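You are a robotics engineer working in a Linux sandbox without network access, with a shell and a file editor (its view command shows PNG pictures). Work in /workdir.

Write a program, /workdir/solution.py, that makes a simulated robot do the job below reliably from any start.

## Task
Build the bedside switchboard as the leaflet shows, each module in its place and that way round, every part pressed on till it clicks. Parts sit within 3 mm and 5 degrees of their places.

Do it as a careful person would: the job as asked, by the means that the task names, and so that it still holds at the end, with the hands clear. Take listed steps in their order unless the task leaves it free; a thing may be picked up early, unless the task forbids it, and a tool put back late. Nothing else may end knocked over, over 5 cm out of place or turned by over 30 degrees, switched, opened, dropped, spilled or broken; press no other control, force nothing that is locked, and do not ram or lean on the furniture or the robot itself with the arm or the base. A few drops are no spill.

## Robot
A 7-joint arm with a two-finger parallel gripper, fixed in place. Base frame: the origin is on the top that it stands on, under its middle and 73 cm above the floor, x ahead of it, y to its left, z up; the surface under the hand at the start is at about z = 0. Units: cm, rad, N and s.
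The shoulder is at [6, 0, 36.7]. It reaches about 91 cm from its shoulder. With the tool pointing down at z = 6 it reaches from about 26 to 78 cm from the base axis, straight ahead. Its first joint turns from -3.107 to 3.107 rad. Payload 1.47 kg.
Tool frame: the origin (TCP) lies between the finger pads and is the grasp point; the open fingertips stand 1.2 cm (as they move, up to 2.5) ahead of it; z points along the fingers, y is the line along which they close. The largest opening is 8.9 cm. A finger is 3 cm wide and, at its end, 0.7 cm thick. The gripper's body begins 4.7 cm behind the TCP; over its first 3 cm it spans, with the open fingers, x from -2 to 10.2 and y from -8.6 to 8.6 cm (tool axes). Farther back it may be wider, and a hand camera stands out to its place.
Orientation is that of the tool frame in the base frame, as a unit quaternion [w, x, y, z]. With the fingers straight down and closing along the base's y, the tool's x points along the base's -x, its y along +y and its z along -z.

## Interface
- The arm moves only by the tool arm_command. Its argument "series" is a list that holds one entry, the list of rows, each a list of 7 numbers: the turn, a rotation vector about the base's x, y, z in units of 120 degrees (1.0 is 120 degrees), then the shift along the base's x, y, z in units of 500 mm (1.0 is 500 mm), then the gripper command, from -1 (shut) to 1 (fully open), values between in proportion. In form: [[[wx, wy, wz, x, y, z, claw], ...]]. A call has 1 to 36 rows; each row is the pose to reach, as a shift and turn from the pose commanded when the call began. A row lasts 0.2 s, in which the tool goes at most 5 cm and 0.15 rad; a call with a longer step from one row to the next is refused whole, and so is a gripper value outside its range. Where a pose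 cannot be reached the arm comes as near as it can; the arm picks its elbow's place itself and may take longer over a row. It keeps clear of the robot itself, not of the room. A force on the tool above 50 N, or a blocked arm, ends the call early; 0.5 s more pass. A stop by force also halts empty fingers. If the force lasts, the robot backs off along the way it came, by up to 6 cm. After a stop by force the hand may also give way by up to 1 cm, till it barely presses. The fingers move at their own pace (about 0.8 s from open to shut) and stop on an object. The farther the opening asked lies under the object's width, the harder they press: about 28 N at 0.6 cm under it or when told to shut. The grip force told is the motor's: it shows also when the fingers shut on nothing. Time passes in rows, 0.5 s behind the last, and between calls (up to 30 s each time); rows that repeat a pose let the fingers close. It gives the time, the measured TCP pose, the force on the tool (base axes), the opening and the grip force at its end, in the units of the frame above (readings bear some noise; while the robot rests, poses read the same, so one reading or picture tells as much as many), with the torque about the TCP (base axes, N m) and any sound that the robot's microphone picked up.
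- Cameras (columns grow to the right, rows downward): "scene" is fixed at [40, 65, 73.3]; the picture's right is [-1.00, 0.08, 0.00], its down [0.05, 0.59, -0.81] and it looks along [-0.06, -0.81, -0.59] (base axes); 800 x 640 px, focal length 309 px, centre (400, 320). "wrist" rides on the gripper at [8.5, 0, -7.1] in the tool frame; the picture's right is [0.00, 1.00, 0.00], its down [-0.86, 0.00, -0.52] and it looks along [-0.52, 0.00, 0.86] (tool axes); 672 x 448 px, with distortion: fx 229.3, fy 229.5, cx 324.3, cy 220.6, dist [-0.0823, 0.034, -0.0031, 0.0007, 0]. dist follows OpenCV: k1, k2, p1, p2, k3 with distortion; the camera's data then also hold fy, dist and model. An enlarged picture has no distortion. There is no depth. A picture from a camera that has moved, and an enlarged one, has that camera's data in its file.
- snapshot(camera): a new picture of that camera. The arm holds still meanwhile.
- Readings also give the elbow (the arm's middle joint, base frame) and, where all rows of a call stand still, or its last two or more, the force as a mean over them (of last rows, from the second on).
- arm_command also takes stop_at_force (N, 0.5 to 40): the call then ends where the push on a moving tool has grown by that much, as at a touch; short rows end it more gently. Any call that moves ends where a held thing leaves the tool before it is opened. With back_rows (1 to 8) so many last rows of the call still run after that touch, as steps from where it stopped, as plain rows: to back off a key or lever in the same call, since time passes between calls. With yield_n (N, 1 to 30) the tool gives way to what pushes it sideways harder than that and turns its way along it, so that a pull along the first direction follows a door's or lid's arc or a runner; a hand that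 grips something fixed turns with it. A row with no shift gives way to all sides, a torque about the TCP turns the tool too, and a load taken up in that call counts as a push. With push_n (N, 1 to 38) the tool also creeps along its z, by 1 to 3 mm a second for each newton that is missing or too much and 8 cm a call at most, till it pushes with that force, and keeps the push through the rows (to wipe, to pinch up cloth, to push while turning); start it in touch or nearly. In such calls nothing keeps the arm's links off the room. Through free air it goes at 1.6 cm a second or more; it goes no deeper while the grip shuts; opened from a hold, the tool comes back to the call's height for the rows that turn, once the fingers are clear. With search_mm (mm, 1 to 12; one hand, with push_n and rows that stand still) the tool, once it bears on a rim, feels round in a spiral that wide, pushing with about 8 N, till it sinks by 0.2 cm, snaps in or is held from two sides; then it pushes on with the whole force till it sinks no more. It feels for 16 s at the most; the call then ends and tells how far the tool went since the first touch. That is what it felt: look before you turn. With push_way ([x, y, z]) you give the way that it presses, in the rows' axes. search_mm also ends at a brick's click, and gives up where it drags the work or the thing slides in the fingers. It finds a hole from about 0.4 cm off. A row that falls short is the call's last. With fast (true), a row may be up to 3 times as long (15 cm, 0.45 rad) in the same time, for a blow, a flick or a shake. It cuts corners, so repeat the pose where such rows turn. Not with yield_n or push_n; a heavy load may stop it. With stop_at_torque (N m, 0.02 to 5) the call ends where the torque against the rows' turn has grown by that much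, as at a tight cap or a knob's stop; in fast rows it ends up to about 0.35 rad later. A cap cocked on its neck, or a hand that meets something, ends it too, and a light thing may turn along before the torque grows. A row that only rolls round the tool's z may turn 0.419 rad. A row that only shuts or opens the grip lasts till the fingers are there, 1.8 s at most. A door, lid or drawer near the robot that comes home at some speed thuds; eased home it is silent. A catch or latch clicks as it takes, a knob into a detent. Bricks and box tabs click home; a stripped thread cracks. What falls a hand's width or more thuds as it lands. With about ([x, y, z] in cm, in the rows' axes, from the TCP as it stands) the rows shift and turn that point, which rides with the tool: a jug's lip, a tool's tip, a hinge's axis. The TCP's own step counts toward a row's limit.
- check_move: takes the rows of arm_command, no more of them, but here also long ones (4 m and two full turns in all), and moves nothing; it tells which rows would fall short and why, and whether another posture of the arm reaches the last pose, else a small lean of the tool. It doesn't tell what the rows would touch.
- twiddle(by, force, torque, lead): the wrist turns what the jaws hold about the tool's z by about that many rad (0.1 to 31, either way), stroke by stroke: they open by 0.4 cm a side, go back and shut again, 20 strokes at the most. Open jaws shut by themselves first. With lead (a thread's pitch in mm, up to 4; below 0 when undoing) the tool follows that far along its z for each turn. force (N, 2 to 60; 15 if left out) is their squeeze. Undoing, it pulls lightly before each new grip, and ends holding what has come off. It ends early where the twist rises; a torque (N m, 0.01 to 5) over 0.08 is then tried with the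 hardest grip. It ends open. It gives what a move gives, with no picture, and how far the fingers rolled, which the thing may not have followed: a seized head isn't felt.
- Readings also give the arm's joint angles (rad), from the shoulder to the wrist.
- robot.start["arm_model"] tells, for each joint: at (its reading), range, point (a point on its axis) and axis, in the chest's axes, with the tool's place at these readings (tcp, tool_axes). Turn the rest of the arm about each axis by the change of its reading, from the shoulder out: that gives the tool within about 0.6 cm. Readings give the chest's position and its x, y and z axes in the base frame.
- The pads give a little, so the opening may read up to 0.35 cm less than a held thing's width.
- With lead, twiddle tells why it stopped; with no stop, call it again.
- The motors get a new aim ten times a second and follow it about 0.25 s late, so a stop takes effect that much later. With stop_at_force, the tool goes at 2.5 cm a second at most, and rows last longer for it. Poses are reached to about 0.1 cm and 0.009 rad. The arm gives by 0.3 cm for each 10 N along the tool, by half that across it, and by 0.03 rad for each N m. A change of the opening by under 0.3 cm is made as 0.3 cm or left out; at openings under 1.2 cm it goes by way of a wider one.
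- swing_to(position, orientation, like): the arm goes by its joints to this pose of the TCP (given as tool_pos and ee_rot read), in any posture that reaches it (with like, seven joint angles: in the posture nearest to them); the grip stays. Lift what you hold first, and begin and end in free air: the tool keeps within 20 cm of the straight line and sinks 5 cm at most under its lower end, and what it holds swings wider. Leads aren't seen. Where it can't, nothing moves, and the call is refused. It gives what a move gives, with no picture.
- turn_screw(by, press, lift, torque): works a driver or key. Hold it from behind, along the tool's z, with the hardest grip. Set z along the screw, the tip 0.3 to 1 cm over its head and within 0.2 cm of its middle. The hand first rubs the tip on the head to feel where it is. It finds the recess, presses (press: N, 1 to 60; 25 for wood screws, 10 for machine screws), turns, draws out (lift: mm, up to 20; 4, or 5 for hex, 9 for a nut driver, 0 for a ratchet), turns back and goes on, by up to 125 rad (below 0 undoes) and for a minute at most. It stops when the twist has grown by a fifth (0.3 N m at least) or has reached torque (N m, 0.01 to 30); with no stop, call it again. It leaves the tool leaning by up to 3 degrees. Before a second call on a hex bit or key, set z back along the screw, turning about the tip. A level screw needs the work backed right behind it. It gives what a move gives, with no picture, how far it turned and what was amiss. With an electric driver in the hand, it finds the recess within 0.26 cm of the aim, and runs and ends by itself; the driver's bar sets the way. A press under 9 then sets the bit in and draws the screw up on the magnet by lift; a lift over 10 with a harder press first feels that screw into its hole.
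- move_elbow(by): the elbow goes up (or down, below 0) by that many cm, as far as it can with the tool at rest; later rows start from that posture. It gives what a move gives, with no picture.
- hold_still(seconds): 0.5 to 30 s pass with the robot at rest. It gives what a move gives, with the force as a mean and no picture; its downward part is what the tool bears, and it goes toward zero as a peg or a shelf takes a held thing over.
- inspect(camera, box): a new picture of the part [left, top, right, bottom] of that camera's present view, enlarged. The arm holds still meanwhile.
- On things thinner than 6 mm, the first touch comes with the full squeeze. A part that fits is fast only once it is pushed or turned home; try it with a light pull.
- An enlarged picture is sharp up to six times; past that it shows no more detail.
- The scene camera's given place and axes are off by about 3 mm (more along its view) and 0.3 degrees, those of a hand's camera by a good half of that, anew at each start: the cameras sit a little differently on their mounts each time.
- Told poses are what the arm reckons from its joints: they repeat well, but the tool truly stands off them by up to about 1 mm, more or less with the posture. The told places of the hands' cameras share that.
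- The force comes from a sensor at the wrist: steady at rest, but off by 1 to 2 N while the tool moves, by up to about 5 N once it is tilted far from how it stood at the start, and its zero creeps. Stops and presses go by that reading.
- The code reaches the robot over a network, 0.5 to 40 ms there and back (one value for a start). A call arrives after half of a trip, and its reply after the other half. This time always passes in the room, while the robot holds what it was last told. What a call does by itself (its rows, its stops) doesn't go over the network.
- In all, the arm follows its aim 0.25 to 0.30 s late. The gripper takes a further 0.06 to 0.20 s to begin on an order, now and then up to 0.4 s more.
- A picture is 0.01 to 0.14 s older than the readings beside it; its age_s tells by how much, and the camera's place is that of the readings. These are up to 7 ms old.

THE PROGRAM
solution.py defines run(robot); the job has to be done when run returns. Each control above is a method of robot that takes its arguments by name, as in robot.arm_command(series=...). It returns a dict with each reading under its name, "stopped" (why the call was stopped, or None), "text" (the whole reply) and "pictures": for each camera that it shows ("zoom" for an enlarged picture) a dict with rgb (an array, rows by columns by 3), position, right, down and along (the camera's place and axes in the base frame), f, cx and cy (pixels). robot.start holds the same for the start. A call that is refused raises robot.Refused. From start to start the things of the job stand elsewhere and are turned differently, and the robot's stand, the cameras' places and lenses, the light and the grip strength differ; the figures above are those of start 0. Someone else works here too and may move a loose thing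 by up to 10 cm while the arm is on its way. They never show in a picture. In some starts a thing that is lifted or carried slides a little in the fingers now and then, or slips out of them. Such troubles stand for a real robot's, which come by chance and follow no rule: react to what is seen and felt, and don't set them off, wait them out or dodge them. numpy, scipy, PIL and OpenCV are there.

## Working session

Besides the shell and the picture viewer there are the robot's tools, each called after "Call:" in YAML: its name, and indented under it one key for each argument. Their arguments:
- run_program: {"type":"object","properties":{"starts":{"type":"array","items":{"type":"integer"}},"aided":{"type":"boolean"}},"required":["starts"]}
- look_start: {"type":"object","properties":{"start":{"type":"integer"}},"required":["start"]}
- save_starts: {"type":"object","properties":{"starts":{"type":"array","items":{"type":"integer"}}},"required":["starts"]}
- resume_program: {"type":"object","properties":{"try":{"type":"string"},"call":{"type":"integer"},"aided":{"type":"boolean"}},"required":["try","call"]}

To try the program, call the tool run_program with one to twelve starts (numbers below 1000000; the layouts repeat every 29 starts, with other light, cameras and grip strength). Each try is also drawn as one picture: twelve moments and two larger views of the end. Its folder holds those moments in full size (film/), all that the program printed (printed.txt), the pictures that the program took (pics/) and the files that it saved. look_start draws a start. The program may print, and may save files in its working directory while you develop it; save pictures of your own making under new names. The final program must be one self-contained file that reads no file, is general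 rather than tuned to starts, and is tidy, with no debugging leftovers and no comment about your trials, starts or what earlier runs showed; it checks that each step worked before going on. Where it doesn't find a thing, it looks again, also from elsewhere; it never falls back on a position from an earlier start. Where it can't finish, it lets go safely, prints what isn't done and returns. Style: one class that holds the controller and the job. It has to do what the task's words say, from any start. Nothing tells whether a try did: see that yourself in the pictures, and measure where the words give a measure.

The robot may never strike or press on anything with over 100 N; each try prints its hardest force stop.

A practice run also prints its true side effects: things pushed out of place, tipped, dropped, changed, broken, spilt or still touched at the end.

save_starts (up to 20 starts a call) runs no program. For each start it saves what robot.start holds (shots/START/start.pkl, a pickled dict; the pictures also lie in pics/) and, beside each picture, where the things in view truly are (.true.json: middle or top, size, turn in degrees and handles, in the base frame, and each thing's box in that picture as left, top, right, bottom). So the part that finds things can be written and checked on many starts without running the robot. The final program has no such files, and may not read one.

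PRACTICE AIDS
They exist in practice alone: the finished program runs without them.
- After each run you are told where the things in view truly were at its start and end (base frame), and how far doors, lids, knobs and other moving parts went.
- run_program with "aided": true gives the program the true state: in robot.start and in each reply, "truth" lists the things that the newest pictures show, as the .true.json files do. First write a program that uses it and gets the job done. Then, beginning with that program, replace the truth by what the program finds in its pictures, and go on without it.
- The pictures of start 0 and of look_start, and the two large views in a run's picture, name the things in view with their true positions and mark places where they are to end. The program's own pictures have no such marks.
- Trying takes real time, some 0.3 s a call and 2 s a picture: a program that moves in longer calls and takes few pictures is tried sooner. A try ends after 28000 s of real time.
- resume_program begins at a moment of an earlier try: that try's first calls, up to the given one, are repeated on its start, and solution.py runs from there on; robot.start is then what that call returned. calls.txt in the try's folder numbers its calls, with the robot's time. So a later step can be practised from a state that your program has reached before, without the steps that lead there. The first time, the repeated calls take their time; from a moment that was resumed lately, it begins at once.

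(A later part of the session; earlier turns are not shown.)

```bash
cd /workdir; cat src/10_geom.py src/15_parts.py
```

```text
"""Builds the bedside switchboard: grid frame, eleven modules, cover plate and two knobs.

Lengths are in cm and angles in rad. A pose is a 4 x 4 matrix. A block is a box given as five
rows: its middle, its three axes and its half sizes. Most functions take whole batches of them.
"""
from functools import cache
from itertools import product
from types import SimpleNamespace

import cv2
import numpy as np
from scipy import ndimage
from scipy.optimize import linear_sum_assignment
from scipy.sparse.csgraph import dijkstra
from scipy.spatial.transform import Rotation

# ---------------------------------------------------------------------------------- geometry

X, Y, Z = np.eye(3)


def unit(v):
    return v / np.maximum(np.linalg.norm(v, axis=-1, keepdims=True), 1e-9)


def turn(vector):
    """The pose that turns by a rotation vector."""
    vector = np.asarray(vector, float)
    T = np.tile(np.eye(4), vector.shape[:-1] + (1, 1))
    T[..., :3, :3] = Rotation.from_rotvec(vector.reshape(-1, 3)).as_matrix().reshape(vector.shape + (3,))
    return T


def spin(axis, angle):
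    return turn(np.multiply.outer(angle, axis))


def shift(vector):
    vector = np.asarray(vector, float)
    T = np.tile(np.eye(4), vector.shape[:-1] + (1, 1))
    T[..., :3, 3] = vector
    return T


def inverse(T):
    back = np.zeros_like(T)
    back[..., :3, :3] = np.swapaxes(T[..., :3, :3], -1, -2)
    back[..., :3, 3] = -(T[..., None, :3, 3] @ T[..., :3, :3])[..., 0, :]
    back[..., 3, 3] = 1
    return back


def rotation_vector(T):
    return Rotation.from_matrix(T[..., :3, :3].reshape(-1, 3, 3)).as_rotvec().reshape(T.shape[:-2] + (3,))


def carry(T, points):
    """Points (n, 3) as the poses T carry them."""
    return np.asarray(points, float) @ np.swapaxes(T[..., :3, :3], -1, -2) + T[..., None, :3, 3]


def at(T, point):
    return T[..., :3, :3] @ np.asarray(point, float) + T[..., :3, 3]


def heading(T):
    return np.arctan2(T[..., 1, 0], T[..., 0, 0])


def wrapped(angle):
    return (angle + np.pi) % (2 * np.pi) - np.pi


def lattice(*axes):
    return np.stack(np.meshgrid(*axes, indexing="ij"), -1).reshape(-1, len(axes)).astype(float)


def blocks(*spans):
    """Blocks from spans (x0, x1, y0, y1, z0, z1)."""
    s = np.array(spans, float).reshape(-1, 3, 2)
    axes = np.tile(np.eye(3), (len(s), 1, 1))
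    return np.concatenate([s.mean(2)[:, None], axes, np.abs(s[:, None, :, 1] - s[:, None, :, 0]) / 2], 1)


def placed(T, B):
    """Blocks (n, 5, 3) as the poses T carry them."""
    out = B @ np.swapaxes(T[..., None, :3, :3], -1, -2)
    out[..., 0, :] += T[..., None, :3, 3]
    out[..., 4, :] = B[:, 4]
    return out


def grown(B, by):
    B = B.copy()
    B[..., 4, :] += by
    return B


def corners(B):
    signs = lattice([-1, 1], [-1, 1], [-1, 1])
    return (B[:, None, 0] + (signs * B[:, None, 4]) @ B[:, 1:4]).reshape(-1, 3)


def in_blocks(points, B):
    """Points (..., 3) in the frame of each block: (..., n, 3)."""
    flat = B[:, 1:4].reshape(-1, 3)
    return (points @ flat.T).reshape(points.shape[:-1] + (len(B), 3)) - (B[:, 1:4] @ B[:, 0, :, None])[..., 0]


def distance(points, B):
    """Signed distance of points (..., 3) from each block: (..., n)."""
    over = np.abs(in_blocks(points, B)) - B[:, 4]
    return np.linalg.norm(np.maximum(over, 0), axis=-1) + np.minimum(over.max(-1), 0)


def separation(A, B):
    """The widest gap between pairs of blocks along any separating axis; below 0 they overlap."""
    R = A[:, 1:4] @ B[:, 1:4].transpose(0, 2, 1)
    t = (A[:, 1:4] @ (B[:, 0] - A[:, 0])[..., None])[..., 0]
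    a, b, Q = A[:, 4], B[:, 4], np.abs(R)
    by_a = np.abs(t) - a - (Q @ b[..., None])[..., 0]
    by_b = np.abs((t[:, None] @ R)[:, 0]) - b - (a[:, None] @ Q)[:, 0]
    i, j = [1, 2, 0], [2, 0, 1]
    by_edges = (np.abs(t[:, j, None] * R[:, i] - t[:, i, None] * R[:, j]) - a[:, i, None] * Q[:, j]
                - a[:, j, None] * Q[:, i] - b[:, None, i] * Q[:, :, j] - b[:, None, j] * Q[:, :, i] - 1e-4)
    by_edges = by_edges / np.sqrt(np.maximum(1 - R * R, 1e-6))
    return np.concatenate([by_a, by_b, by_edges.reshape(-1, 9)], 1).max(1)


def clearance(T, moving, fixed, limit=3.0):
    """For each pose, the gap between the blocks it carries and the fixed ones, up to a limit."""
    T = T.reshape(-1, 4, 4)
    gap = np.full(len(T), float(limit))
    radius = np.linalg.norm(moving[:, 4], axis=1)
    if len(T):
        reach = (np.linalg.norm(moving[:, 0], axis=1) + radius).max() + limit
        middle = T[:, :3, 3].mean(0)
        fixed = fixed[distance(middle, fixed) < reach + np.linalg.norm(T[:, :3, 3] - middle, axis=1).max()]
    if len(T) and len(fixed):
        A = placed(T, moving)
        n, m, k = np.nonzero(distance(A[:, :, 0], fixed) < radius[:, None] + limit)
        np.minimum.at(gap, n, separation(A[n, m], fixed[k]))
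    return gap


def hidden(points, eye, B):
    """Which points a block hides from the eye."""
    if not len(B):
        return np.zeros(points.shape[:-1], bool)
    start = in_blocks(points, B)
    way = in_blocks(np.asarray(eye, float), B) - start
    way[np.abs(way) < 1e-9] = 1e-9
    a, b = (-B[:, 4] - start) / way, (B[:, 4] - start) / way
    return (np.minimum(np.maximum(a, b).min(-1), 1) > np.maximum(np.minimum(a, b).max(-1), 0)).any(-1)


# ---------------------------------------------------------------------------------- the robot

LINKS = np.array([[6, 0, 36.7], [0, 0, 0], [0, 0, 29.3], [5.25, 0, 0], [-7.75, 0, 34.25],
                  [0, 0, 0], [-7.6, 0, 9.7], [0, 0, 15.0]])
SHOULDER = LINKS[0]
LOW = np.array([-2.6, -0.95, -1.3, 0.44, -3.0, -1.2, -3.0])
HIGH = np.array([2.6, 1.9, 1.3, 3.08, 3.0, 2.3, 3.0])
DOWN = np.diag([-1.0, 1, -1, 1])
CAMERA = np.array([[0, -0.8564, -0.5164, 8.5], [1, 0, 0, 0], [0, -0.5164, 0.8564, -7.1], [0, 0, 0, 1]])
WIDEST = 8.88
STAND = np.concatenate([
    blocks((-13.8, 14.3, -13.7, 21.6, 6.6, 10.3), (-1, 12.4, -6.4, 6.4, 10, 11.5), (1, 11, -5, 5, 10, 30),
           (0, 12, -7, 7, 27, 43), (-14, -7, 13, 20, 10, 110)),
    placed(spin(Z, np.arange(4) * np.pi / 4), blocks((-12.6, 12.6, -5.2, 5.2, 0, 7)))[:, 0]])


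def lead(opening):
    """How far the fingertips stand ahead of the TCP."""
    return float(np.interp(opening, [0, 0.8, 2.2, 4.4, 6.7, 8.9], [2.45, 2.52, 2.53, 2.39, 1.99, 1.27]))


def fingers(opening, shut=None):
    """Both fingers and their links; with shut, all that the pads sweep between the two openings."""
    shut = opening if shut is None else shut
    y, tip = opening / 2, lead(opening)
    one = [(-1.52, 1.52, shut / 2, y + 0.7, tip - 4.3, max(tip, lead(shut))),
           (-0.9, 0.9, y, y + 1.45, tip - 4.5, tip - 0.95), (-1.5, 1.5, y, y + 1.9, tip - 5.6, tip - 3.9),
           (-1.1, 1.1, y, y + 3.6, tip - 8, tip - 5.2), (-0.9, 0.9, y, 6.1 + 0.6 * y, -9, tip - 6.3)]
    return blocks(*one, *[(a, b, -c, -d, e, f) for a, b, c, d, e, f in one])


HAND = np.concatenate([
    blocks((-2.4, 3.1, -5.3, 5.3, -8.4, -4.7), (-3.9, 3.9, -5.3, 5.3, -19.5, -8.4), (-5.8, -3, -2.8, 2.8, -12.3, -8.2)),
    placed(CAMERA, blocks((-1.6, 1.6, -1.5, 1.5, -3.0, 0.0), (-0.7, 0.7, -1, 7.5, -3.2, -1.0)))])


def hand(opening, shut=None):
    return np.concatenate([fingers(opening, shut), HAND])


def arm(q):
    """For joint angles (n, 7): the tool's poses, and a point on each joint's axis and that axis."""
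    x, y, z = (np.tile(v, (len(q), 1)) for v in (X, Y, Z))
    p, points, axes = 0, [], []
    for i, link in enumerate(LINKS):
        p = p + x * link[0] + y * link[1] + z * link[2]
        if i == 7:
            break
        c, s = np.cos(q[:, i, None]), np.sin(q[:, i, None])
        points.append(p)
        axes.append(y if i % 2 else z)
        x, y, z = (c * x - s * z, y, s * x + c * z) if i % 2 else (c * x + s * y, c * y - s * x, z)
    T = shift(p)
    T[:, :3, :3] = np.stack([-x, -y, z], 2)
    return T, np.stack(points, 1), np.stack(axes, 1)


def settle_joints(T, q, rounds=18):
    """Joint angles for the poses T, sought from q on, and whether they reach them."""
    q = np.clip(q, LOW, HIGH)
    ease = np.array([1, 1, 0.25, 1, 1, 1, 1])
    for k in range(rounds + 1):
        now, points, axes = arm(q)
        error = np.concatenate([(T - now)[:, :3, 3] / 25, rotation_vector(T @ inverse(now))], 1)
        if k == rounds:
            break
        J = np.concatenate([np.cross(axes, now[:, None, :3, 3] - points) / 25, axes], 2)
        pull = (J @ error[..., None])[..., 0]
        free = ease * ~(((q <= LOW) & (pull < 0)) | ((q >= HIGH) & (pull > 0)))
        J = J * free[..., None]
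        damping = 2e-5 + 0.05 * (error ** 2).sum(1)[:, None, None]
        step = free * (J @ np.linalg.solve(J.transpose(0, 2, 1) @ J + damping * np.eye(6), error[..., None]))[..., 0]
        q = np.clip(q + step / np.maximum(1, np.abs(step).max(1, keepdims=True) / 0.5), LOW, HIGH)
    return q, np.linalg.norm(error, axis=1) < 2e-3


def posture_guess(T, flipped):
    """Joint angles with the elbow up that come near the poses T, the wrist flipped or not."""
    q = np.zeros((len(T), 7))
    behind = at(T, [0, 0, -24.7]) - SHOULDER
    wrist = behind - (-7.6 if flipped else 7.6) * unit(behind * [1, 1, 0])
    upper, fore = np.hypot(5.25, 29.3), np.hypot(7.75, 34.25)
    for _ in range(3):
        out, far = np.hypot(wrist[:, 0], wrist[:, 1]), np.clip(np.linalg.norm(wrist, axis=1), 14, 64.6)
        q[:, 0] = np.arctan2(wrist[:, 1], wrist[:, 0])
        q[:, 1] = np.arctan2(out, wrist[:, 2]) - np.arccos((upper ** 2 + far ** 2 - fore ** 2) / (2 * upper * far)) - 0.177
        q[:, 3] = np.arccos((far ** 2 - upper ** 2 - fore ** 2) / (2 * upper * fore)) + 0.4
        forearm = spin(Z, q[:, 0]) @ spin(Y, q[:, 1] + q[:, 3])
        M = forearm.transpose(0, 2, 1)[:, :3, :3] @ (T[:, :3, :3] * [-1, -1, 1])
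        sign = -1 if flipped else 1
        q[:, 4] = np.arctan2(sign * M[:, 1, 2], sign * M[:, 0, 2])
        q[:, 5] = sign * np.arccos(np.clip(M[:, 2, 2], -1, 1))
        q[:, 6] = np.arctan2(sign * M[:, 2, 1], -sign * M[:, 2, 0])
        wrist = 0.3 * wrist + 0.7 * (behind + 7.6 * (T @ spin(Z, np.pi - q[:, 6]))[:, :3, 0])
    return q


def hand_clearance(T, moving, fixed, limit=3.0):
    return clearance(T, moving, np.concatenate([STAND, fixed]), limit)


def arm_clearance(q, fixed):
    """The gap between the arm's links, taken as balls, and the blocks."""
    _, points, axes = arm(q)
    elbow, wrist = points[:, 3], points[:, 5]
    balls = [(0.5 * (points[:, 1] + elbow), 8), (elbow, 9), (0.6 * elbow + 0.4 * wrist, 7),
             (0.25 * elbow + 0.75 * wrist, 5.5), (wrist, 6), (points[:, 6] - 8 * axes[:, 6], 5), (points[:, 6], 4)]
    middles, radii = np.stack([b[0] for b in balls], 1), np.array([b[1] for b in balls])
    gap = (distance(middles, fixed).min(2) - radii).min(1)
    return np.minimum(gap, (distance(middles[:, 3:], STAND).min(2) - radii[3:]).min(1))


def awkwardness(q):
    """A cost for postures near the joints' limits, near full stretch or with the wrist twisted."""
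    room = np.minimum(q - LOW, HIGH - q)
    twist = 0.25 * np.abs(q[:, 4]) + 0.8 * np.abs(q[:, 2]) + 2 * np.clip(0.4 - q[:, 5], 0, 0.5)
    return (np.maximum(0, 0.3 - room) * 4).sum(1) + twist


def postures(T, fixed, near):
    """The best posture for each pose and its cost, which is infinite where there is none."""
    q, cost = np.zeros((len(T), 7)), np.full(len(T), np.inf)
    sought = np.flatnonzero(np.linalg.norm(at(T, [0, 0, -24.7]) - SHOULDER, axis=1) < 72.5)
    if len(sought):
        both = np.concatenate([T[sought]] * 2)
        found, reached = settle_joints(both, np.concatenate([posture_guess(T[sought], f) for f in (False, True)]))
        price = awkwardness(found) + 0.35 * np.abs(found - near).max(1)
        price[~reached | (arm_clearance(found, fixed) < 1.0)] = np.inf
        best = price.reshape(2, -1).argmin(0) * len(sought) + np.arange(len(sought))
        q[sought], cost[sought] = found[best], price[best]
    return q, cost


def sweep(start, end):
    """The postures that a swing passes through."""
    return np.linspace(start, end, int(np.abs(end - start).max() / 0.035) + 2)


def shortest_way(stops, passable):
    """The stops on a short way from the first posture to the second, or None. Legs are tested only when needed."""
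    lengths = np.linalg.norm((stops[:, None] - stops) * [1.5, 1.5, 1, 1, 0.6, 0.6, 0.4], axis=2)
    costs, proven = 0.7 + lengths + 0.15 * lengths ** 2, set()
    for _ in range(costs.size):
        before, way = dijkstra(costs, indices=1, return_predecessors=True)[1], [0]
        if before[0] < 0:
            break
        for _ in stops:
            way += [before[way[-1]]] if way[-1] != 1 else []
        for leg in set(zip(way, way[1:])) - proven:
            if not passable(*stops[list(leg)]):
                costs[leg] = costs[leg[::-1]] = np.inf
                break
            proven.add(leg)
        else:
            return stops[way[1:]]
    return None


def route(start, goal, moving, fixed):
    """Postures to swing through from start to goal, clear of the fixed blocks, or None."""
    def gaps(q):
        return np.minimum(hand_clearance(arm(q)[0], moving, fixed), arm_clearance(q, fixed) + 1)

    def free(q):
        away = np.linalg.norm(arm(q)[0][:, None, :3, 3] - places, axis=2)
        return gaps(q) > np.minimum(2.3, (spare + 0.1 * away).min(1))

    ends = np.array([start, goal])
    places, spare = arm(ends)[0][:, :3, 3], gaps(ends) - 0.25
    if free(sweep(start, goal)).all():
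        return [goal]
    bases = np.linspace(start, goal, 5)
    T = arm(bases)[0]
    inward = (42 - np.linalg.norm(T[:, :2, 3], axis=1, keepdims=True)) * unit(T[:, :3, 3] * [1, 1, 0])
    moves = [-7 * T[:, :3, 2]] + [up * Z + draw * inward for up, draw in ((6, 0), (11, 0.3), (15, 0.75), (21, 1))]
    raised = settle_joints((shift(moves) @ T).reshape(-1, 4, 4), np.tile(bases, (len(moves), 1)), 8)[0]
    chance = np.random.default_rng(0)
    for spread in (0, 0.6, 1, 1.5):
        strays = raised + chance.normal(0, spread * np.array([0.25, 0.2, 0, 0.25, 0.35, 0.35, 0.35]), raised.shape)
        stops = np.clip(np.concatenate([raised[-10:], strays]) if spread else raised, LOW, HIGH)
        way = shortest_way(np.concatenate([ends, stops[free(stops)]]), lambda a, b: free(sweep(a, b)).all())
        if way is not None:
            return way
    return None


# ---------------------------------------------------------------------------------- the things

BOARD_TOP = 1.7
ROOM = np.concatenate([
    blocks((-200, 200, -200, 200, -20, 0), (-41, 41, -14, 18, 0, BOARD_TOP), (-200, 200, 42, 70, 0, 200),
           (61, 90, -200, 200, 0, 200), (-200, 200, 22.5, 45, 53, 200), (-200, 200, 31, 45, 45, 53),
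           (-52, -34, 22.5, 36, 0, 5.5)),
    placed(shift([0, 18.3, 0]) @ spin(X, -0.47), blocks((-23.5, 23.5, 0, 12, 0, 30)))])
NOT_PARTS = np.concatenate([ROOM[-1:], blocks((-10, 10, -7.5, 7.5, 1.7, 6.5), (-53, -33, 21, 36, 0, 3))])
UNKNOWN_ROOM = np.concatenate([
    blocks((-200, 200, -200, 200, -20, 12)),
    placed(spin(Z, np.linspace(-1.6, 1.6, 9)), blocks((50, 90, -90, 90, 45, 200), (52, 90, -90, 90, 0, 22))).reshape(-1, 5, 3)])


def outline(ring, z, up, bevel=0.0, step=0.4, bright=0):
    """Marks along a level edge, whose ring runs anticlockwise round the solid.

    A mark is its place, the two faces' normals, and three numbers: its bevel, whether it also shows
    where both faces are in view, and whether the level face is the brighter side.
    """
    marks = []
    for a, b in zip(ring, np.roll(ring, -1, 0)):
        count = max(1, round(np.linalg.norm(b - a) / step))
        outward = unit(np.array([b[1] - a[1], a[0] - b[0], 0]))
        marks += [[[*(a + s * (b - a)), z], outward, up * Z, [bevel, 1, bright]] for s in np.linspace(0, 1, count + 2)[1:-1]]
    return np.array(marks)


def uprights(ring, heights, bevel=0.0, crease=1):
    """Marks along the upright edges of a prism."""
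    sides = np.roll(ring, -1, 0) - ring
    outward = unit(np.column_stack([sides[:, 1], -sides[:, 0], np.zeros(len(ring))]))
    return np.array([[[*ring[i], z], outward[i - 1], outward[i], [bevel, crease, 0]] for i in range(len(ring)) for z in heights])


def oblong(x, y, middle=(0, 0)):
    return np.array([[-x, -y], [x, -y], [x, y], [-x, y]]) + middle


def circle(radius, count):
    angle = np.arange(count) * 2 * np.pi / count
    return radius * np.column_stack([np.cos(angle), np.sin(angle)])


def shape(solid, *marks):
    return SimpleNamespace(blocks=solid, marks=np.concatenate(marks))


def module(half, *tops):
    """A module, with its origin under the middle of its body."""
    body, cap = oblong(half - 0.1, 2.0), oblong(half, 2.25)
    solid = blocks((0.1 - half, half - 0.1, -2, 2, 0, 2.2), (-half, half, -2.25, 2.25, 2.2, 3.3), *tops)
    return shape(solid, outline(body, 0, -1, 0.2), uprights(body, np.linspace(0.45, 1.9, 5)),
                 outline(cap, 2.2, -1), outline(cap, 3.3, 1, 0.1), uprights(cap, [2.45, 2.7, 2.95]))


PITCH, ROW = 2.3, 3.5
SLOTS = [(x * PITCH, ROW, 1.04) for x in np.arange(6) - 2.5] + [(-2 * PITCH, -ROW, 2.19)] + \
        [(x * PITCH, -ROW, 1.04) for x in np.arange(4) - 0.5]
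ORDER = ["indicator", "switch", "switch", "switch", "dimmer", "fan", "socket", "red", "switch", "charger", "blank"]
NARROW = set(ORDER) - {"socket"}
ROCKER, SHAFT = (-0.85, 0.85, -1.9, 1.9, 3.3, 3.55), (-0.3, 0.3, -0.3, 0.3, 3.3, 4.3)
GRID_RIM = np.array([[-10, -7.5], [10, -7.5], [10, 7.5], [-8.25, 7.5], [-8.25, 5.75], [-10, 5.75]])
SHAPES = {
    "case": shape(blocks((-10, 10, -7.5, -7.2, 0, 4.8), (-10, 10, 7.2, 7.5, 0, 4.8), (-10, -9.7, -7.5, 7.5, 0, 4.8),
                         (9.7, 10, -7.5, 7.5, 0, 4.8), (-10, -8.45, 5.95, 7.5, 0, 5.6), (-8, 8, 0, 8.9, 0, 1.3),
                         (-11.4, 11.4, -6, 6, 0, 1.3)),
                  outline(oblong(10, 7.5), 4.8, 1, step=0.6, bright=1), uprights(oblong(10, 7.5), np.linspace(1, 4.2, 6)),
                  outline(oblong(0.775, 0.775, (-9.225, 6.725)), 5.6, 1)),
    "grid": shape(blocks((-10, 10, -7.5, 7.5, 0, 1.4)), outline(GRID_RIM, 1.4, 1, step=0.6),
                  *[outline(oblong(half, 2.05, (x, y))[::-1], 1.4, 1, step=0.7) for x, y, half in SLOTS]),
    "cover": shape(blocks((-10.45, 10.45, -7.95, 7.95, 0, 1.6)), outline(oblong(10.45, 7.95), 1.6, 1, step=0.6),
                   *[outline(oblong(7, 2.35, (0, y))[::-1], 1.6, 1, step=0.6) for y in (-ROW, ROW)]),
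    "knob": shape(blocks((-0.9, 0.9, -0.9, 0.9, 0, 1.5)), outline(circle(0.93, 20), 0, -1),
                  outline(circle(0.93, 20), 1.5, 1, 0.15), uprights(circle(0.93, 20), np.linspace(0.2, 1.2, 5), crease=0)),
    "socket": module(2.25), "charger": module(1.1), "blank": module(1.1), "switch": module(1.1, ROCKER),
    "red": module(1.1, ROCKER), "dimmer": module(1.1, SHAFT), "fan": module(1.1, SHAFT),
    "indicator": module(1.1, (-0.7, 0.7, -1.6, 1.6, 3.3, 3.5))}


def new_part(kind, pose):
    """A thing of the job. Its step is its cap's tones less its body's, and top the tones of its face."""
    return SimpleNamespace(kind=kind, pose=pose, step=None, top=None, moves=0)


def middle_of(kind):
    solid = corners(SHAPES[kind].blocks[:2])
    return (solid.min(0) + solid.max(0)) / 2


def solid_of(part):
    return placed(part.pose, SHAPES[part.kind].blocks)
```

```bash
cd /workdir; cat src/20_vision.py
```

```text
# ---------------------------------------------------------------------------------- seeing

TONES = np.array([[1 / 3, 1, 0], [1 / 3, -1, 1], [1 / 3, 0, -1]], np.float32)
CONTRAST = np.array([1, 2, 2], np.float32)
LEVEL = (1, 1, 0.001, 0.0003, 0.0003, 0.3)


def view_of(picture, mount, in_front):
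    """A picture with its camera. Its tones are brightness, red over green and green over blue, as logs."""
    told = np.eye(4)
    told[:3] = np.column_stack([picture[key] for key in ("right", "down", "along", "position")])
    tones = np.log(cv2.GaussianBlur(picture["rgb"].astype(np.float32), (0, 0), 0.8) + 8) @ TONES
    return SimpleNamespace(told=told, pose=told @ mount, f=picture["f"], tones=tones, in_front=in_front,
                           centre=np.array([picture["cx"], picture["cy"]]) - 0.5)


def project(view, points):
    """The points' pixels, and whether they lie in the picture."""
    rays = (points - view.pose[:3, 3]) @ view.pose[:3, :3]
    pixels = rays[..., :2] / np.maximum(rays[..., 2:], 0.5) * view.f + view.centre
    return pixels, (rays[..., 2] > 2) & (pixels > 2).all(-1) & (pixels < np.array(view.tones.shape[1::-1]) - 3).all(-1)


def sample(image, pixels):
    flat = pixels.reshape(-1, 2).astype(np.float32)
    padded = np.concatenate([flat, np.zeros((512 - len(flat) % 512, 2), np.float32)]).reshape(-1, 512, 2)
    values = cv2.remap(image, padded, None, cv2.INTER_LINEAR, borderMode=cv2.BORDER_REPLICATE)
    return values.reshape((-1,) + image.shape[2:])[:len(flat)].reshape(pixels.shape[:-1] + image.shape[2:])


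def in_sight(view, points, others):
    """The points' pixels, and whether neither the hand nor other blocks hide them."""
    pixels, seen = project(view, points)
    if seen.any():
        eye, middle = view.pose[:3, 3], points[seen].mean(0)
        spread = np.linalg.norm(points[seen] - middle, axis=1).max()
        screens = np.concatenate([view.in_front, others])
        share = np.linspace(0, 1, 25)[:, None]
        near = distance(middle + share * (eye - middle), screens) < (1 - share) * spread + np.linalg.norm(eye - middle) / 48
        seen[seen] = ~hidden(points[seen], eye, screens[near.any(0)])
    return pixels, seen


def edges_in_view(form, T, view, others):
    """The places and directions of the shape's edge marks that the camera sees, and which have a bright side."""
    place, first, second, extra = form.marks.transpose(1, 0, 2)
    eye = at(inverse(T), view.pose[:3, 3])
    a, b = ((eye - place) * first).sum(1), ((eye - place) * second).sum(1)
    both = (a > 0) & (b > 0)
    shown = ((a > 0) != (b > 0)) | (both & (extra[:, 1] > 0))
    if len(form.blocks) > 1:
        shown[shown] = ~hidden((place + 0.02 * (first + second))[shown], eye, form.blocks)
    share = np.where(both, 0.5, (a > 0) != (a + b > 0))[:, None]
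    points = carry(T, (place - extra[:, :1] * (share * second + (1 - share) * first))[shown])
    seen = in_sight(view, points, others)[1]
    return points[seen], unit(np.cross(first, second))[shown][seen] @ T[:3, :3].T, extra[shown][seen, 2:] > 0


def edge_equations(form, T, views, others, reach):
    """Normal equations that draw the shape (first six) and the camera's mount (last six) onto the pictures' edges.

    Also gives the share of the marks that lie on an edge already.
    """
    H, g, hits, count = np.zeros((12, 12)), np.zeros(12), 0, 1e-9
    for view in views:
        points, ways, bright = edges_in_view(form, T, view, others)
        if len(points) < 8:
            continue
        R = view.pose[:3, :3]
        rays, pixels = (points - view.pose[:3, 3]) @ R, project(view, points)[0]
        along = unit(project(view, points + 0.01 * ways)[0] - pixels)
        across = along[:, ::-1] * [1, -1]
        grain = np.median(rays[:, 2]) / view.f
        pace = max(1.0, reach / grain / 14)
        last = int(max(reach / grain / pace, 2)) + 2
        offsets = np.arange(-last, last + 1) * pace
        strip = pixels[:, None, None] + across[:, None, None] * offsets[:, None, None] \
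            + along[:, None, None] * (np.linspace(-0.12, 0.12, 5)[:, None] / grain)
        profile = sample(view.tones, strip).mean(2) * CONTRAST
        slope = np.linalg.norm(profile[:, 2:] - profile[:, :-2], axis=2)
        inner = slope[:, 1:-1]
        peak = (inner >= slope[:, :-2]) & (inner >= slope[:, 2:]) & ~(bright & (profile[:, 3:-1, 0] > profile[:, 1:-3, 0]))
        best = (peak * inner / (inner + 0.3) * np.exp(-(offsets[2:-2] / offsets[-2]) ** 2)).argmax(1)
        rows = np.arange(len(best))
        left, top, right = slope[rows, best], slope[rows, best + 1], slope[rows, best + 2]
        error = (offsets[best + 2] + 0.5 * pace * (left - right) / np.minimum(left - 2 * top + right, -1e-6)) * grain
        clear = np.clip((top - 0.03) / 0.07, 0, 1) * peak[rows, best]
        noise = np.hypot(0.7 * grain, 0.025)
        weight = clear / (1 + (error / max(noise, reach / 2.5)) ** 2) ** 2 / noise ** 2 / 4
        normal = np.column_stack([across, -(across * rays[:, :2]).sum(1) / rays[:, 2]])
        J = np.hstack([normal @ R.T, np.cross(points - T[:3, 3], normal @ R.T), -normal, -np.cross(rays, normal)])
        H += J.T @ (J * weight[:, None])
        g += J.T @ (weight * error)
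        hits += (clear * np.exp(-0.5 * (error / (1.5 * noise)) ** 2)).sum()
        count += len(points)
    return H, g, hits / max(count, 25)


def nudged(T, change):
    """The pose shifted, and turned about its own origin."""
    out = turn(change[3:]) @ T
    out[:3, 3] = T[:3, 3] + change[:3]
    return out


def fit(form, T, views, others, reaches=(0.5, 0.35, 0.25, 0.15, 0.1), slack=(1, 1, 1, 0.3, 0.3, 0.3), axes=np.eye(3)):
    """The pose near T at which the shape's edges lie on the pictures', and how well they do.

    The slack tells how far off T may be, in shift along and turn about the axes.
    """
    both = np.kron(np.eye(2), axes)
    prior, start, match = both @ np.diag(1 / np.square(slack)) @ both.T, T, 0
    for reach in reaches:
        H, g, match = edge_equations(form, T, views, others, reach)
        gone = np.concatenate([(T - start)[:3, 3], rotation_vector(T @ inverse(start))])
        T = nudged(T, np.linalg.solve(H[:6, :6] + prior, g[:6] - prior @ gone))
    return T, match


def calibrate(parts, views):
    """How the camera truly sits on its mount, from large parts seen in several views. Corrects views and parts."""
    mount, nothing = np.eye(4), blocks()
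    prior = np.diag(1 / np.square([0.15, 0.15, 0.2, 0.004, 0.004, 0.004])) * 10
    for reach in (0.4, 0.3, 0.2, 0.15, 0.12, 0.1):
        A, b = prior.copy(), -prior @ np.concatenate([mount[:3, 3], rotation_vector(mount)])
        systems = [edge_equations(SHAPES[part.kind], part.pose, views, nothing, reach)[:2] for part in parts]
        for H, g in systems:
            link = np.linalg.solve(H[:6, :6] + np.eye(6), H[:6, 6:]).T
            A += H[6:, 6:] - link @ H[:6, 6:]
            b += g[6:] - link @ g[:6]
        change = np.linalg.solve(A, b)
        mount = mount @ shift(change[:3]) @ turn(change[3:])
        for part, (H, g) in zip(parts, systems):
            part.pose = nudged(part.pose, np.linalg.solve(H[:6, :6] + np.eye(6), g[:6] - H[:6, 6:] @ change))
        for view in views:
            view.pose = view.told @ mount
    return mount


def tones_at(points, views, others):
    """The tones that each view shows at the points; not a number where it doesn't see them."""
    tones = np.full((len(views),) + points.shape, np.nan)
    for row, view in zip(tones, views):
        pixels, seen = in_sight(view, points, others)
        row[seen] = sample(view.tones, pixels[seen])
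    return tones


def usual(tones):
    """The median of the tones that were seen, or None."""
    tones = tones.reshape(-1, 3)
    tones = tones[np.isfinite(tones[:, 0])]
    return np.median(tones, 0) if len(tones) else None


def flat_guesses(form, floor, views, frame, span, count=4):
    """Poses at which a level shape's top outline matches the pictures best, up to half a turn."""
    cell, size = 0.35, 38
    xs, ys = np.arange(span[0], span[1], cell), np.arange(span[2], span[3], cell)
    marks = form.marks[form.marks[:, 2, 2] > 0.5]
    marks = marks[marks[:, 0, 2] == marks[0, 0, 2]]
    points = carry(frame, lattice(xs, ys, [floor + marks[0, 0, 2]])).reshape(len(xs), len(ys), 3)
    field, seen = np.zeros((len(xs), len(ys), 2), np.float32), np.full((len(xs), len(ys), 1), 0.5, np.float32)
    for view in views:
        pixels, inside = project(view, points)
        dx, dy = np.gradient(sample(cv2.blur(view.tones, (3, 3)), pixels) * CONTRAST, axis=(0, 1))
        lines = np.stack([(dx * dx - dy * dy).sum(2), (2 * dx * dy).sum(2)], 2)
        field += inside[..., None] * lines / ((dx * dx + dy * dy).sum(2, keepdims=True) + 0.006)
        seen += inside[..., None]
    field = cv2.copyMakeBorder(cv2.GaussianBlur(field / seen, (0, 0), 0.6), *[size] * 4, cv2.BORDER_CONSTANT)
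    yaws, scores = np.arange(0, np.pi, np.pi / 72), []
    for yaw in yaws:
        i, j = np.rint(carry(spin(Z, yaw), marks[:, 0])[:, :2] / cell + size).astype(int).T
        angle = 2 * (np.arctan2(marks[:, 1, 1], marks[:, 1, 0]) + yaw)
        template = np.zeros((2 * size + 1, 2 * size + 1, 2), np.float32)
        template[i, j] = np.column_stack([np.cos(angle), np.sin(angle)])
        scores.append(cv2.matchTemplate(field, template, cv2.TM_CCORR))
    score, yaw, guesses = np.max(scores, 0), yaws[np.argmax(scores, 0)], []
    for _ in range(count):
        i, j = np.unravel_index(score.argmax(), score.shape)
        guesses.append(frame @ shift([xs[i], ys[j], floor]) @ spin(Z, yaw[i, j]))
        score[max(i - 3, 0):i + 4, max(j - 3, 0):j + 4] = -np.inf
    return guesses


def find_case(views):
    """The case's pose: a rim with a bright floor inside, darker all round, and a red post in a corner."""
    form, nothing, best = SHAPES["case"], blocks(), (0.3, None)
    for guess in flat_guesses(form, BOARD_TOP, views, np.eye(4), (10, 70, -55, 55), 8):
        for T in (guess, guess @ spin(Z, np.pi)):
            T, match = fit(form, T, views, nothing, (0.8, 0.5, 0.4, 0.3), (1, 1, 0.02, 0.002, 0.002, 0.1))
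            spots = lattice([-6, 0, 6], [-4, 0, 4], [4.8]), lattice([-13, 13], [-6, 0, 6], [0]), np.array([[-9.2, 6.7, 5.6]])
            inside, outside, post = [usual(tones_at(carry(T, points), views, nothing)) for points in spots]
            if all(tone is not None for tone in (inside, outside, post)) and match > best[0] and post[1] - inside[1] > 0.4 \
                    and inside[0] - inside[2] > outside[0] - outside[2] + 0.3:
                best = match, T
    return best[1]


def find_plate(kind, views, site, span, floors=(BOARD_TOP,)):
    """The pose of the grid or the cover, or None."""
    form, best = SHAPES[kind], (0.45, None)
    for floor in floors:
        for guess in flat_guesses(form, floor, views, site, span, 3):
            for T in (guess, guess @ spin(Z, np.pi))[:2 if kind == "grid" else 1]:
                T, match = fit(form, T, views, blocks(), (0.6, 0.4, 0.3, 0.2, 0.15))
                best = (match, T) if match > best[0] else best
    return best[1]


def ramp(values, low, high):
    return np.clip((values - low) / (high - low), 0, 1)


def standing_out(view, white, known):
    """For each pixel: how unlike the brown board and table it is, how dark, and whether it misses the known blocks."""
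    light, red, yellow = np.moveaxis(view.tones - white.astype(np.float32), 2, 0)
    brown = light[::4, ::4][(red + yellow)[::4, ::4] > 0.18]
    light = light - (np.percentile(brown, 60) if brown.size else -0.7)
    unlike = np.maximum.reduce([ramp(red + yellow, 0.18, 0.11), ramp(yellow - 1.6 * red, 0.04, 0.075), ramp(red, 0.35, 0.45)])
    height, width = light.shape
    pixels = lattice(np.arange(3, height, 7), np.arange(3, width, 7))[:, ::-1]
    ends = carry(view.pose, 150 * np.column_stack([(pixels - view.centre) / view.f, np.ones(len(pixels))]))
    free = ~hidden(ends, view.pose[:3, 3], np.concatenate([known, view.in_front])).reshape(len(range(3, height, 7)), -1)
    free = cv2.resize(free.astype(np.float32), (width, height)) > 0.9
    return np.dstack([unlike, ramp(light, -0.25, -0.6) * ramp(red, 0.4, 0.3), free]).astype(np.float32)


CELL, KERNEL, STRAY = 0.4, 8, 3


def carve(views, white, site, span, known):
    """Cells of the span: their places, how surely something fills them, and how dark that is."""
    axes = [np.arange(low, high, CELL) for low, high in np.reshape(span, (3, 2))]
    cells = lattice(*axes)
    above = (cells[:, 2] > ground(cells)) & (cells[:, 2] < 6.5)
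    points = carry(site, cells[above]).astype(np.float32)
    least, sums, count = np.ones(len(points)), np.zeros((len(points), 2)), np.zeros(len(points))
    for view in views:
        pixels, inside = project(view, points)
        values = sample(standing_out(view, white, known), pixels[inside])
        inside[inside] = telling = values[:, 2] > 0.5
        least[inside] = np.minimum(least[inside], values[telling, 0])
        sums[inside] += values[telling, :2]
        count[inside] += 1
    mean = sums / np.maximum(count, 1)[:, None]
    filled = (0.55 * least + 0.45 * mean[:, 0]) * np.minimum(count / 2, 1)
    carved, size = np.zeros((2, len(cells)), np.float32), [len(axis) for axis in axes]
    carved[:, above] = filled, filled * mean[:, 1]
    return cells.reshape(size + [3]), carved.reshape([2] + size)


@cache
def templates(kind):
    """A small part's turns about its middle, for each the weights of the cells round it, and how unlikely it is."""
    if kind == "knob":
        angles = np.concatenate([[[0, 0, 0]], lattice(np.arange(8) * np.pi / 8, [0], [np.pi / 2])])
    else:
        angles = np.concatenate([lattice(np.arange(12) * np.pi / 12, [0, -0.3, 0.3, -0.65, 0.65], np.arange(16) * np.pi / 8),
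                                 lattice(np.arange(24) * np.pi / 12, [np.pi / 2], [0])])
    turns = spin(Z, angles[:, 0]) @ spin(X, angles[:, 1]) @ spin(Y, angles[:, 2]) @ shift(-middle_of(kind))
    cells, solid = lattice(*[np.arange(-KERNEL, KERNEL + 1) * CELL] * 3), SHAPES[kind].blocks[:2]
    weights = np.zeros((len(turns), 2, len(cells)), np.float32)
    for weight, T in zip(weights, turns):
        depth = distance(carry(inverse(T), cells), solid)
        inside = ramp(depth, 0.2, -0.2)
        beside = ramp(depth.min(1), 0, 0.4) * ramp(depth.min(1), 1.1, 0.7) * ramp(cells[:, 2], 1.0, 0.0)
        weight[0] = inside.max(1) - 0.8 * beside
        weight[1] = inside @ ([-1] if kind == "knob" else [0.25, -0.4])
        weight /= np.sqrt(inside.max(1).sum())
    leaning = np.abs(np.sin(2 * angles[:, 1:])).sum(1) > 0.1
    return turns, weights.reshape(len(turns), -1) / np.sqrt(inside.max(1).sum()), leaning


def ground(points):
    """The height of the board or table under points of the site."""
    return BOARD_TOP * (np.abs(points[..., :2] - ROOM[1, 0, :2]) < ROOM[1, 4, :2]).all(-1)


def settled(kind, T, site):
    """The pose in which a part comes to lie flat on the ground from the pose T."""
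    if kind == "knob":
        T, ups = T @ spin(Z, np.arctan2(T[2, 1], T[2, 0])), np.array([Z, -Z, X])
    else:
        ups = unit(np.array([Z, -Z, X + 0.045 * Z, 0.045 * Z - X, Y + 0.11 * Z, 0.11 * Z - Y]))
    up, middle = T[:3, :3] @ ups[(ups @ T[2, :3]).argmax()], at(T, middle_of(kind))
    flat = shift(middle) @ turn(unit(np.cross(up, Z)) * np.arccos(min(up[2], 1))) @ shift(-middle) @ T
    points = carry(inverse(site), corners(placed(flat, SHAPES[kind].blocks)))
    return shift((ground(points) - points[:, 2]).max() * Z) @ flat


def rested(kind, T, site):
    """The pose T made to lie flat on the ground, if it nearly does."""
    flat = settled(kind, T, site)
    floor = ground(carry(inverse(site), corners(placed(flat, SHAPES[kind].blocks))))
    leeway = 0.25 if kind == "knob" or floor.min() == floor.max() else 0.08
    near = np.linalg.norm(at(flat - T, middle_of(kind))) < 0.3 and kind not in ("grid", "cover")
    turned = flat[:3, 2] @ T[:3, 2] if kind == "knob" else flat[2, :3] @ T[2, :3]
    return flat if near and turned > np.cos(leeway) else T


def small_guesses(kind, cells, patch, count):
    """The poses in the site at which a part rests on the ground and suits the carved patch best, and their scores.

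    The cells are the places that its middle may take.
    """
    turns, weights, leaning = templates(kind)
    windows = np.lib.stride_tricks.sliding_window_view(patch, (2,) + (2 * KERNEL + 1,) * 3).reshape(-1, weights.shape[1])
    scores = (weights @ windows.T).reshape(len(turns), -1, cells.shape[2])
    places = cells[:, :, 0].reshape(-1, 3)
    points = carry(turns, corners(SHAPES[kind].blocks))[:, None] + places[:, None]
    floor = ground(points)
    rise = (floor - points[..., 2]).max(2)
    level = np.clip(np.rint(rise / CELL).astype(int), 0, cells.shape[2] - 1)
    scores = np.take_along_axis(scores, level[..., None], 2)[..., 0] - (floor.min(2) == floor.max(2)) * leaning[:, None]
    i, j = np.unravel_index(np.argsort(-scores, None)[:count], scores.shape)
    return shift(places[j] + rise[i, j, None] * Z) @ turns[i], scores[i, j]


def rough_match(form, poses, views):
    """For many poses at once: how far the shape's edges run along the pictures' edges, within a few mm."""
    place, first, second, extra = form.marks[::2].astype(np.float32).transpose(1, 0, 2)
    poses = poses.astype(np.float32)
    points, ways = carry(poses, place), unit(np.cross(first, second)) @ poses[:, :3, :3].transpose(0, 2, 1)
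    total, count = np.zeros(len(poses)), np.ones(len(poses))
    for view in views:
        pixels, inside = project(view, points)
        if inside.mean() < 0.5:
            continue
        low, high = pixels[inside].min(0).astype(int), pixels[inside].max(0).astype(int) + 3
        tones = view.tones[low[1]:high[1], low[0]:high[0]] * CONTRAST
        dx, dy = (cv2.Sobel(tones, -1, *order, scale=0.25) for order in ((1, 0), (0, 1)))
        lines = np.dstack([(dy * dy - dx * dx).sum(2), -2 * (dx * dy).sum(2)]) / ((dx * dx + dy * dy).sum(2, keepdims=True) + 0.004)
        blur = 0.13 * view.f / np.linalg.norm(view.pose[:3, 3] - poses[0, :3, 3])
        field = sample(cv2.GaussianBlur(lines, (0, 0), blur), pixels - low)
        sight = (inverse(poses) @ view.pose[:, 3])[:, None, :3] - place
        a, b = (sight * first).sum(2) > 0, (sight * second).sum(2) > 0
        shown = inside & ((a != b) | (a & b & (extra[:, 1] > 0)))
        u, v = np.moveaxis(unit(project(view, points + 0.1 * ways)[0] - pixels), 2, 0)
        total += (shown * (field[..., 0] * (u * u - v * v) + field[..., 1] * 2 * u * v)).sum(1)
        count += shown.sum(1)
    return total / count


def best_fit(kind, poses, scores, views, others, tries):
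    """Fits a part from the most promising of many rough poses on; gives the best pose and its match."""
    form, middles, fits = SHAPES[kind], at(poses, middle_of(kind)), []
    scores = scores + rough_match(form, poses, views)
    for _ in range(tries):
        best = scores.argmax()
        fits.append(fit(form, poses[best], views, others, (0.45, 0.3, 0.25, 0.2, 0.15, 0.1)))
        alike = (poses[:, :3, 2] @ poses[best, :3, 2] > 0.92) & (np.abs(poses[:, :3, 1] @ poses[best, :3, 1]) > 0.92)
        scores[alike & (np.linalg.norm(middles - middles[best], axis=1) < 0.7)] = -np.inf
    return fit(form, max(fits, key=lambda found: found[1])[0], views, others, (0.4, 0.3, 0.2, 0.15, 0.1, 0.1))


STEPS = {"switch": (1.1, 0, 0.01), "indicator": (1.1, 0, 0.01), "socket": (1.2, -0.04, -0.04), "blank": (0.92, 0.05, 0.18),
         "dimmer": (0.62, 0, -0.03), "fan": (0.35, -0.3, -0.38), "red": (0.15, 1.05, 0.12), "charger": (-0.22, 0.02, 0.04)}


def face_tones(T, points, normal, views, others):
    """For each view that faces them, the mean tones at points of one face of a part; else not a number."""
    points, normal = carry(T, points), T[:3, :3] @ normal
    tones = tones_at(points, views, others).mean(1)
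    tones[[unit(view.pose[:3, 3] - points[0]) @ normal < 0.25 for view in views]] = np.nan
    return tones


def study(part, views, others):
    """Notes a part's colours, and turns its pose the right way round where its outline doesn't tell."""
    def face(xs, ys, zs, normal, T=part.pose):
        return face_tones(T, lattice(xs, ys, zs), normal, views, others)

    def sides(x, y, zs):
        return np.array([face([s * x], [-1.4, -0.5, 0.5, 1.4], zs, s * X) for s in (-1, 1)]
                        + [face([-0.62, 0.62], [s * y], zs, s * Y) for s in (-1, 1)])

    if part.kind == "knob":
        ends = [usual(face([0], [0], [z], s * Z) - face([-0.45, 0.45], [-0.45, 0.45], [z], s * Z)) for z, s in ((1.5, 1), (0, -1))]
        if sum(s * (-end[0] - 0.4) for end, s in zip(ends, (1, -1)) if end is not None) > 0:
            part.pose = part.pose @ shift(1.5 * Z) @ spin(Y, np.pi)
    elif part.kind == "grid":
        turns = part.pose @ spin(Z, np.array([0, np.pi]))
        gaps = [[usual(np.abs(face([x], [y], [1.4], Z, T) - face([0.7 * x], [0], [1.4], Z, T)))
                 for x, y in ((-9.2, 6.7), (-4.6, -2.8), (-4.6, -4.2))] for T in turns]
        if sum(b @ CONTRAST - a @ CONTRAST for a, b in zip(*gaps) if a is not None and b is not None) > 0:
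            part.pose = turns[1]
    elif part.kind == "socket":
        turns = part.pose @ spin(Z, np.arange(4) * np.pi / 2)
        holes = [usual(face([0], [1.18], [3.3], Z, T) + 2 * face([-0.95, 0.95], [-0.85], [3.3], Z, T)) for T in turns]
        part.pose = turns[np.argmin([np.inf if tone is None else tone[0] for tone in holes])]
    elif part.kind != "cover":
        step = usual(sides(1.1, 2.25, [2.75]) - sides(1.0, 2.0, [0.6, 1.4]))
        top = usual(face([-0.3, 0.3], [-1.1, 1.1], [3.4], Z))
        part.step = step if part.step is None else part.step
        part.top = part.top if top is None else top


def identify(parts, kinds, white):
    """Gives each narrow module the one of the kinds that its colours suit best."""
    costs = np.zeros((len(parts), len(kinds)))
    for (i, j), _ in np.ndenumerate(costs):
        part, kind = parts[i], kinds[j]
        if part.step is not None:
            costs[i, j] = np.linalg.norm((part.step - STEPS[kind]) * [1, 2, 2.5])
        if part.top is not None:
            costs[i, j] += 0.5 * (((part.top - white)[1:].min() > 0.33 and kind != "red") != (kind == "indicator"))
    for i, j in zip(*linear_sum_assignment(costs)):
        parts[i].kind = kinds[j]


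def find_small(views, white, site, span, known, wanted):
    """The modules and knobs in a span of the site, as parts. Modules of the narrow kinds are all called blank."""
    margin = (KERNEL + STRAY) * CELL
    span = np.concatenate([np.add(span, [-margin, margin] * 2), [0.6 - KERNEL * CELL, 4.3 + KERNEL * CELL]])
    cells, carved = carve(views, white, site, span, grown(known, 0.2))
    found, reach = [], KERNEL + STRAY
    tried = np.pad(np.zeros(np.subtract(cells.shape[:2], 2 * reach), bool), reach, constant_values=True)
    for _ in range(3 * len(wanted) + 6):
        mass = (carved[0] * (cells[..., 2] < ground(cells) + 2.2)).sum(2) * CELL
        promise = (ndimage.gaussian_filter(mass, 1.6) - 0.8 * ndimage.gaussian_filter(mass, 6)) * ~tried
        promise += 0.5 * ndimage.gaussian_filter(mass, 3.5) * ~tried
        i, j = np.unravel_index(promise.argmax(), promise.shape)
        if promise[i, j] < 0.2 or len(found) == len(wanted):
            break
        close = slice(i - reach, i + reach + 1), slice(j - reach, j + reach + 1)
        middles = cells[close][KERNEL:-KERNEL, KERNEL:-KERNEL, KERNEL:-KERNEL]
        near = [view for view in views if project(view, at(site, middles.mean((0, 1, 2))))[1]]
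        others = np.concatenate([known] + [solid_of(part) for part in found])
        best = 0.5, None
        for kind, count, tries in (("blank", 900, 3), ("socket", 500, 2), ("knob", 150, 2)):
            if sum(part.kind == kind for part in found) < wanted.count(kind):
                guesses, scores = small_guesses(kind, middles, carved[(slice(None), *close)], count)
                if scores[0] > 0.15:
                    T, match = best_fit(kind, site @ guesses, 0.3 * scores, near, grown(others, -0.15), tries)
                    best = (match, new_part(kind, T)) if match > best[0] else best
        if best[1]:
            found.append(best[1])
            best[1].match = best[0]
            carved[(slice(None), *close)] *= distance(carry(site, cells[close]), solid_of(best[1])).min(-1) > 0.7
        tried[i - 3:i + 4, j - 3:j + 4] = True
    return found
```

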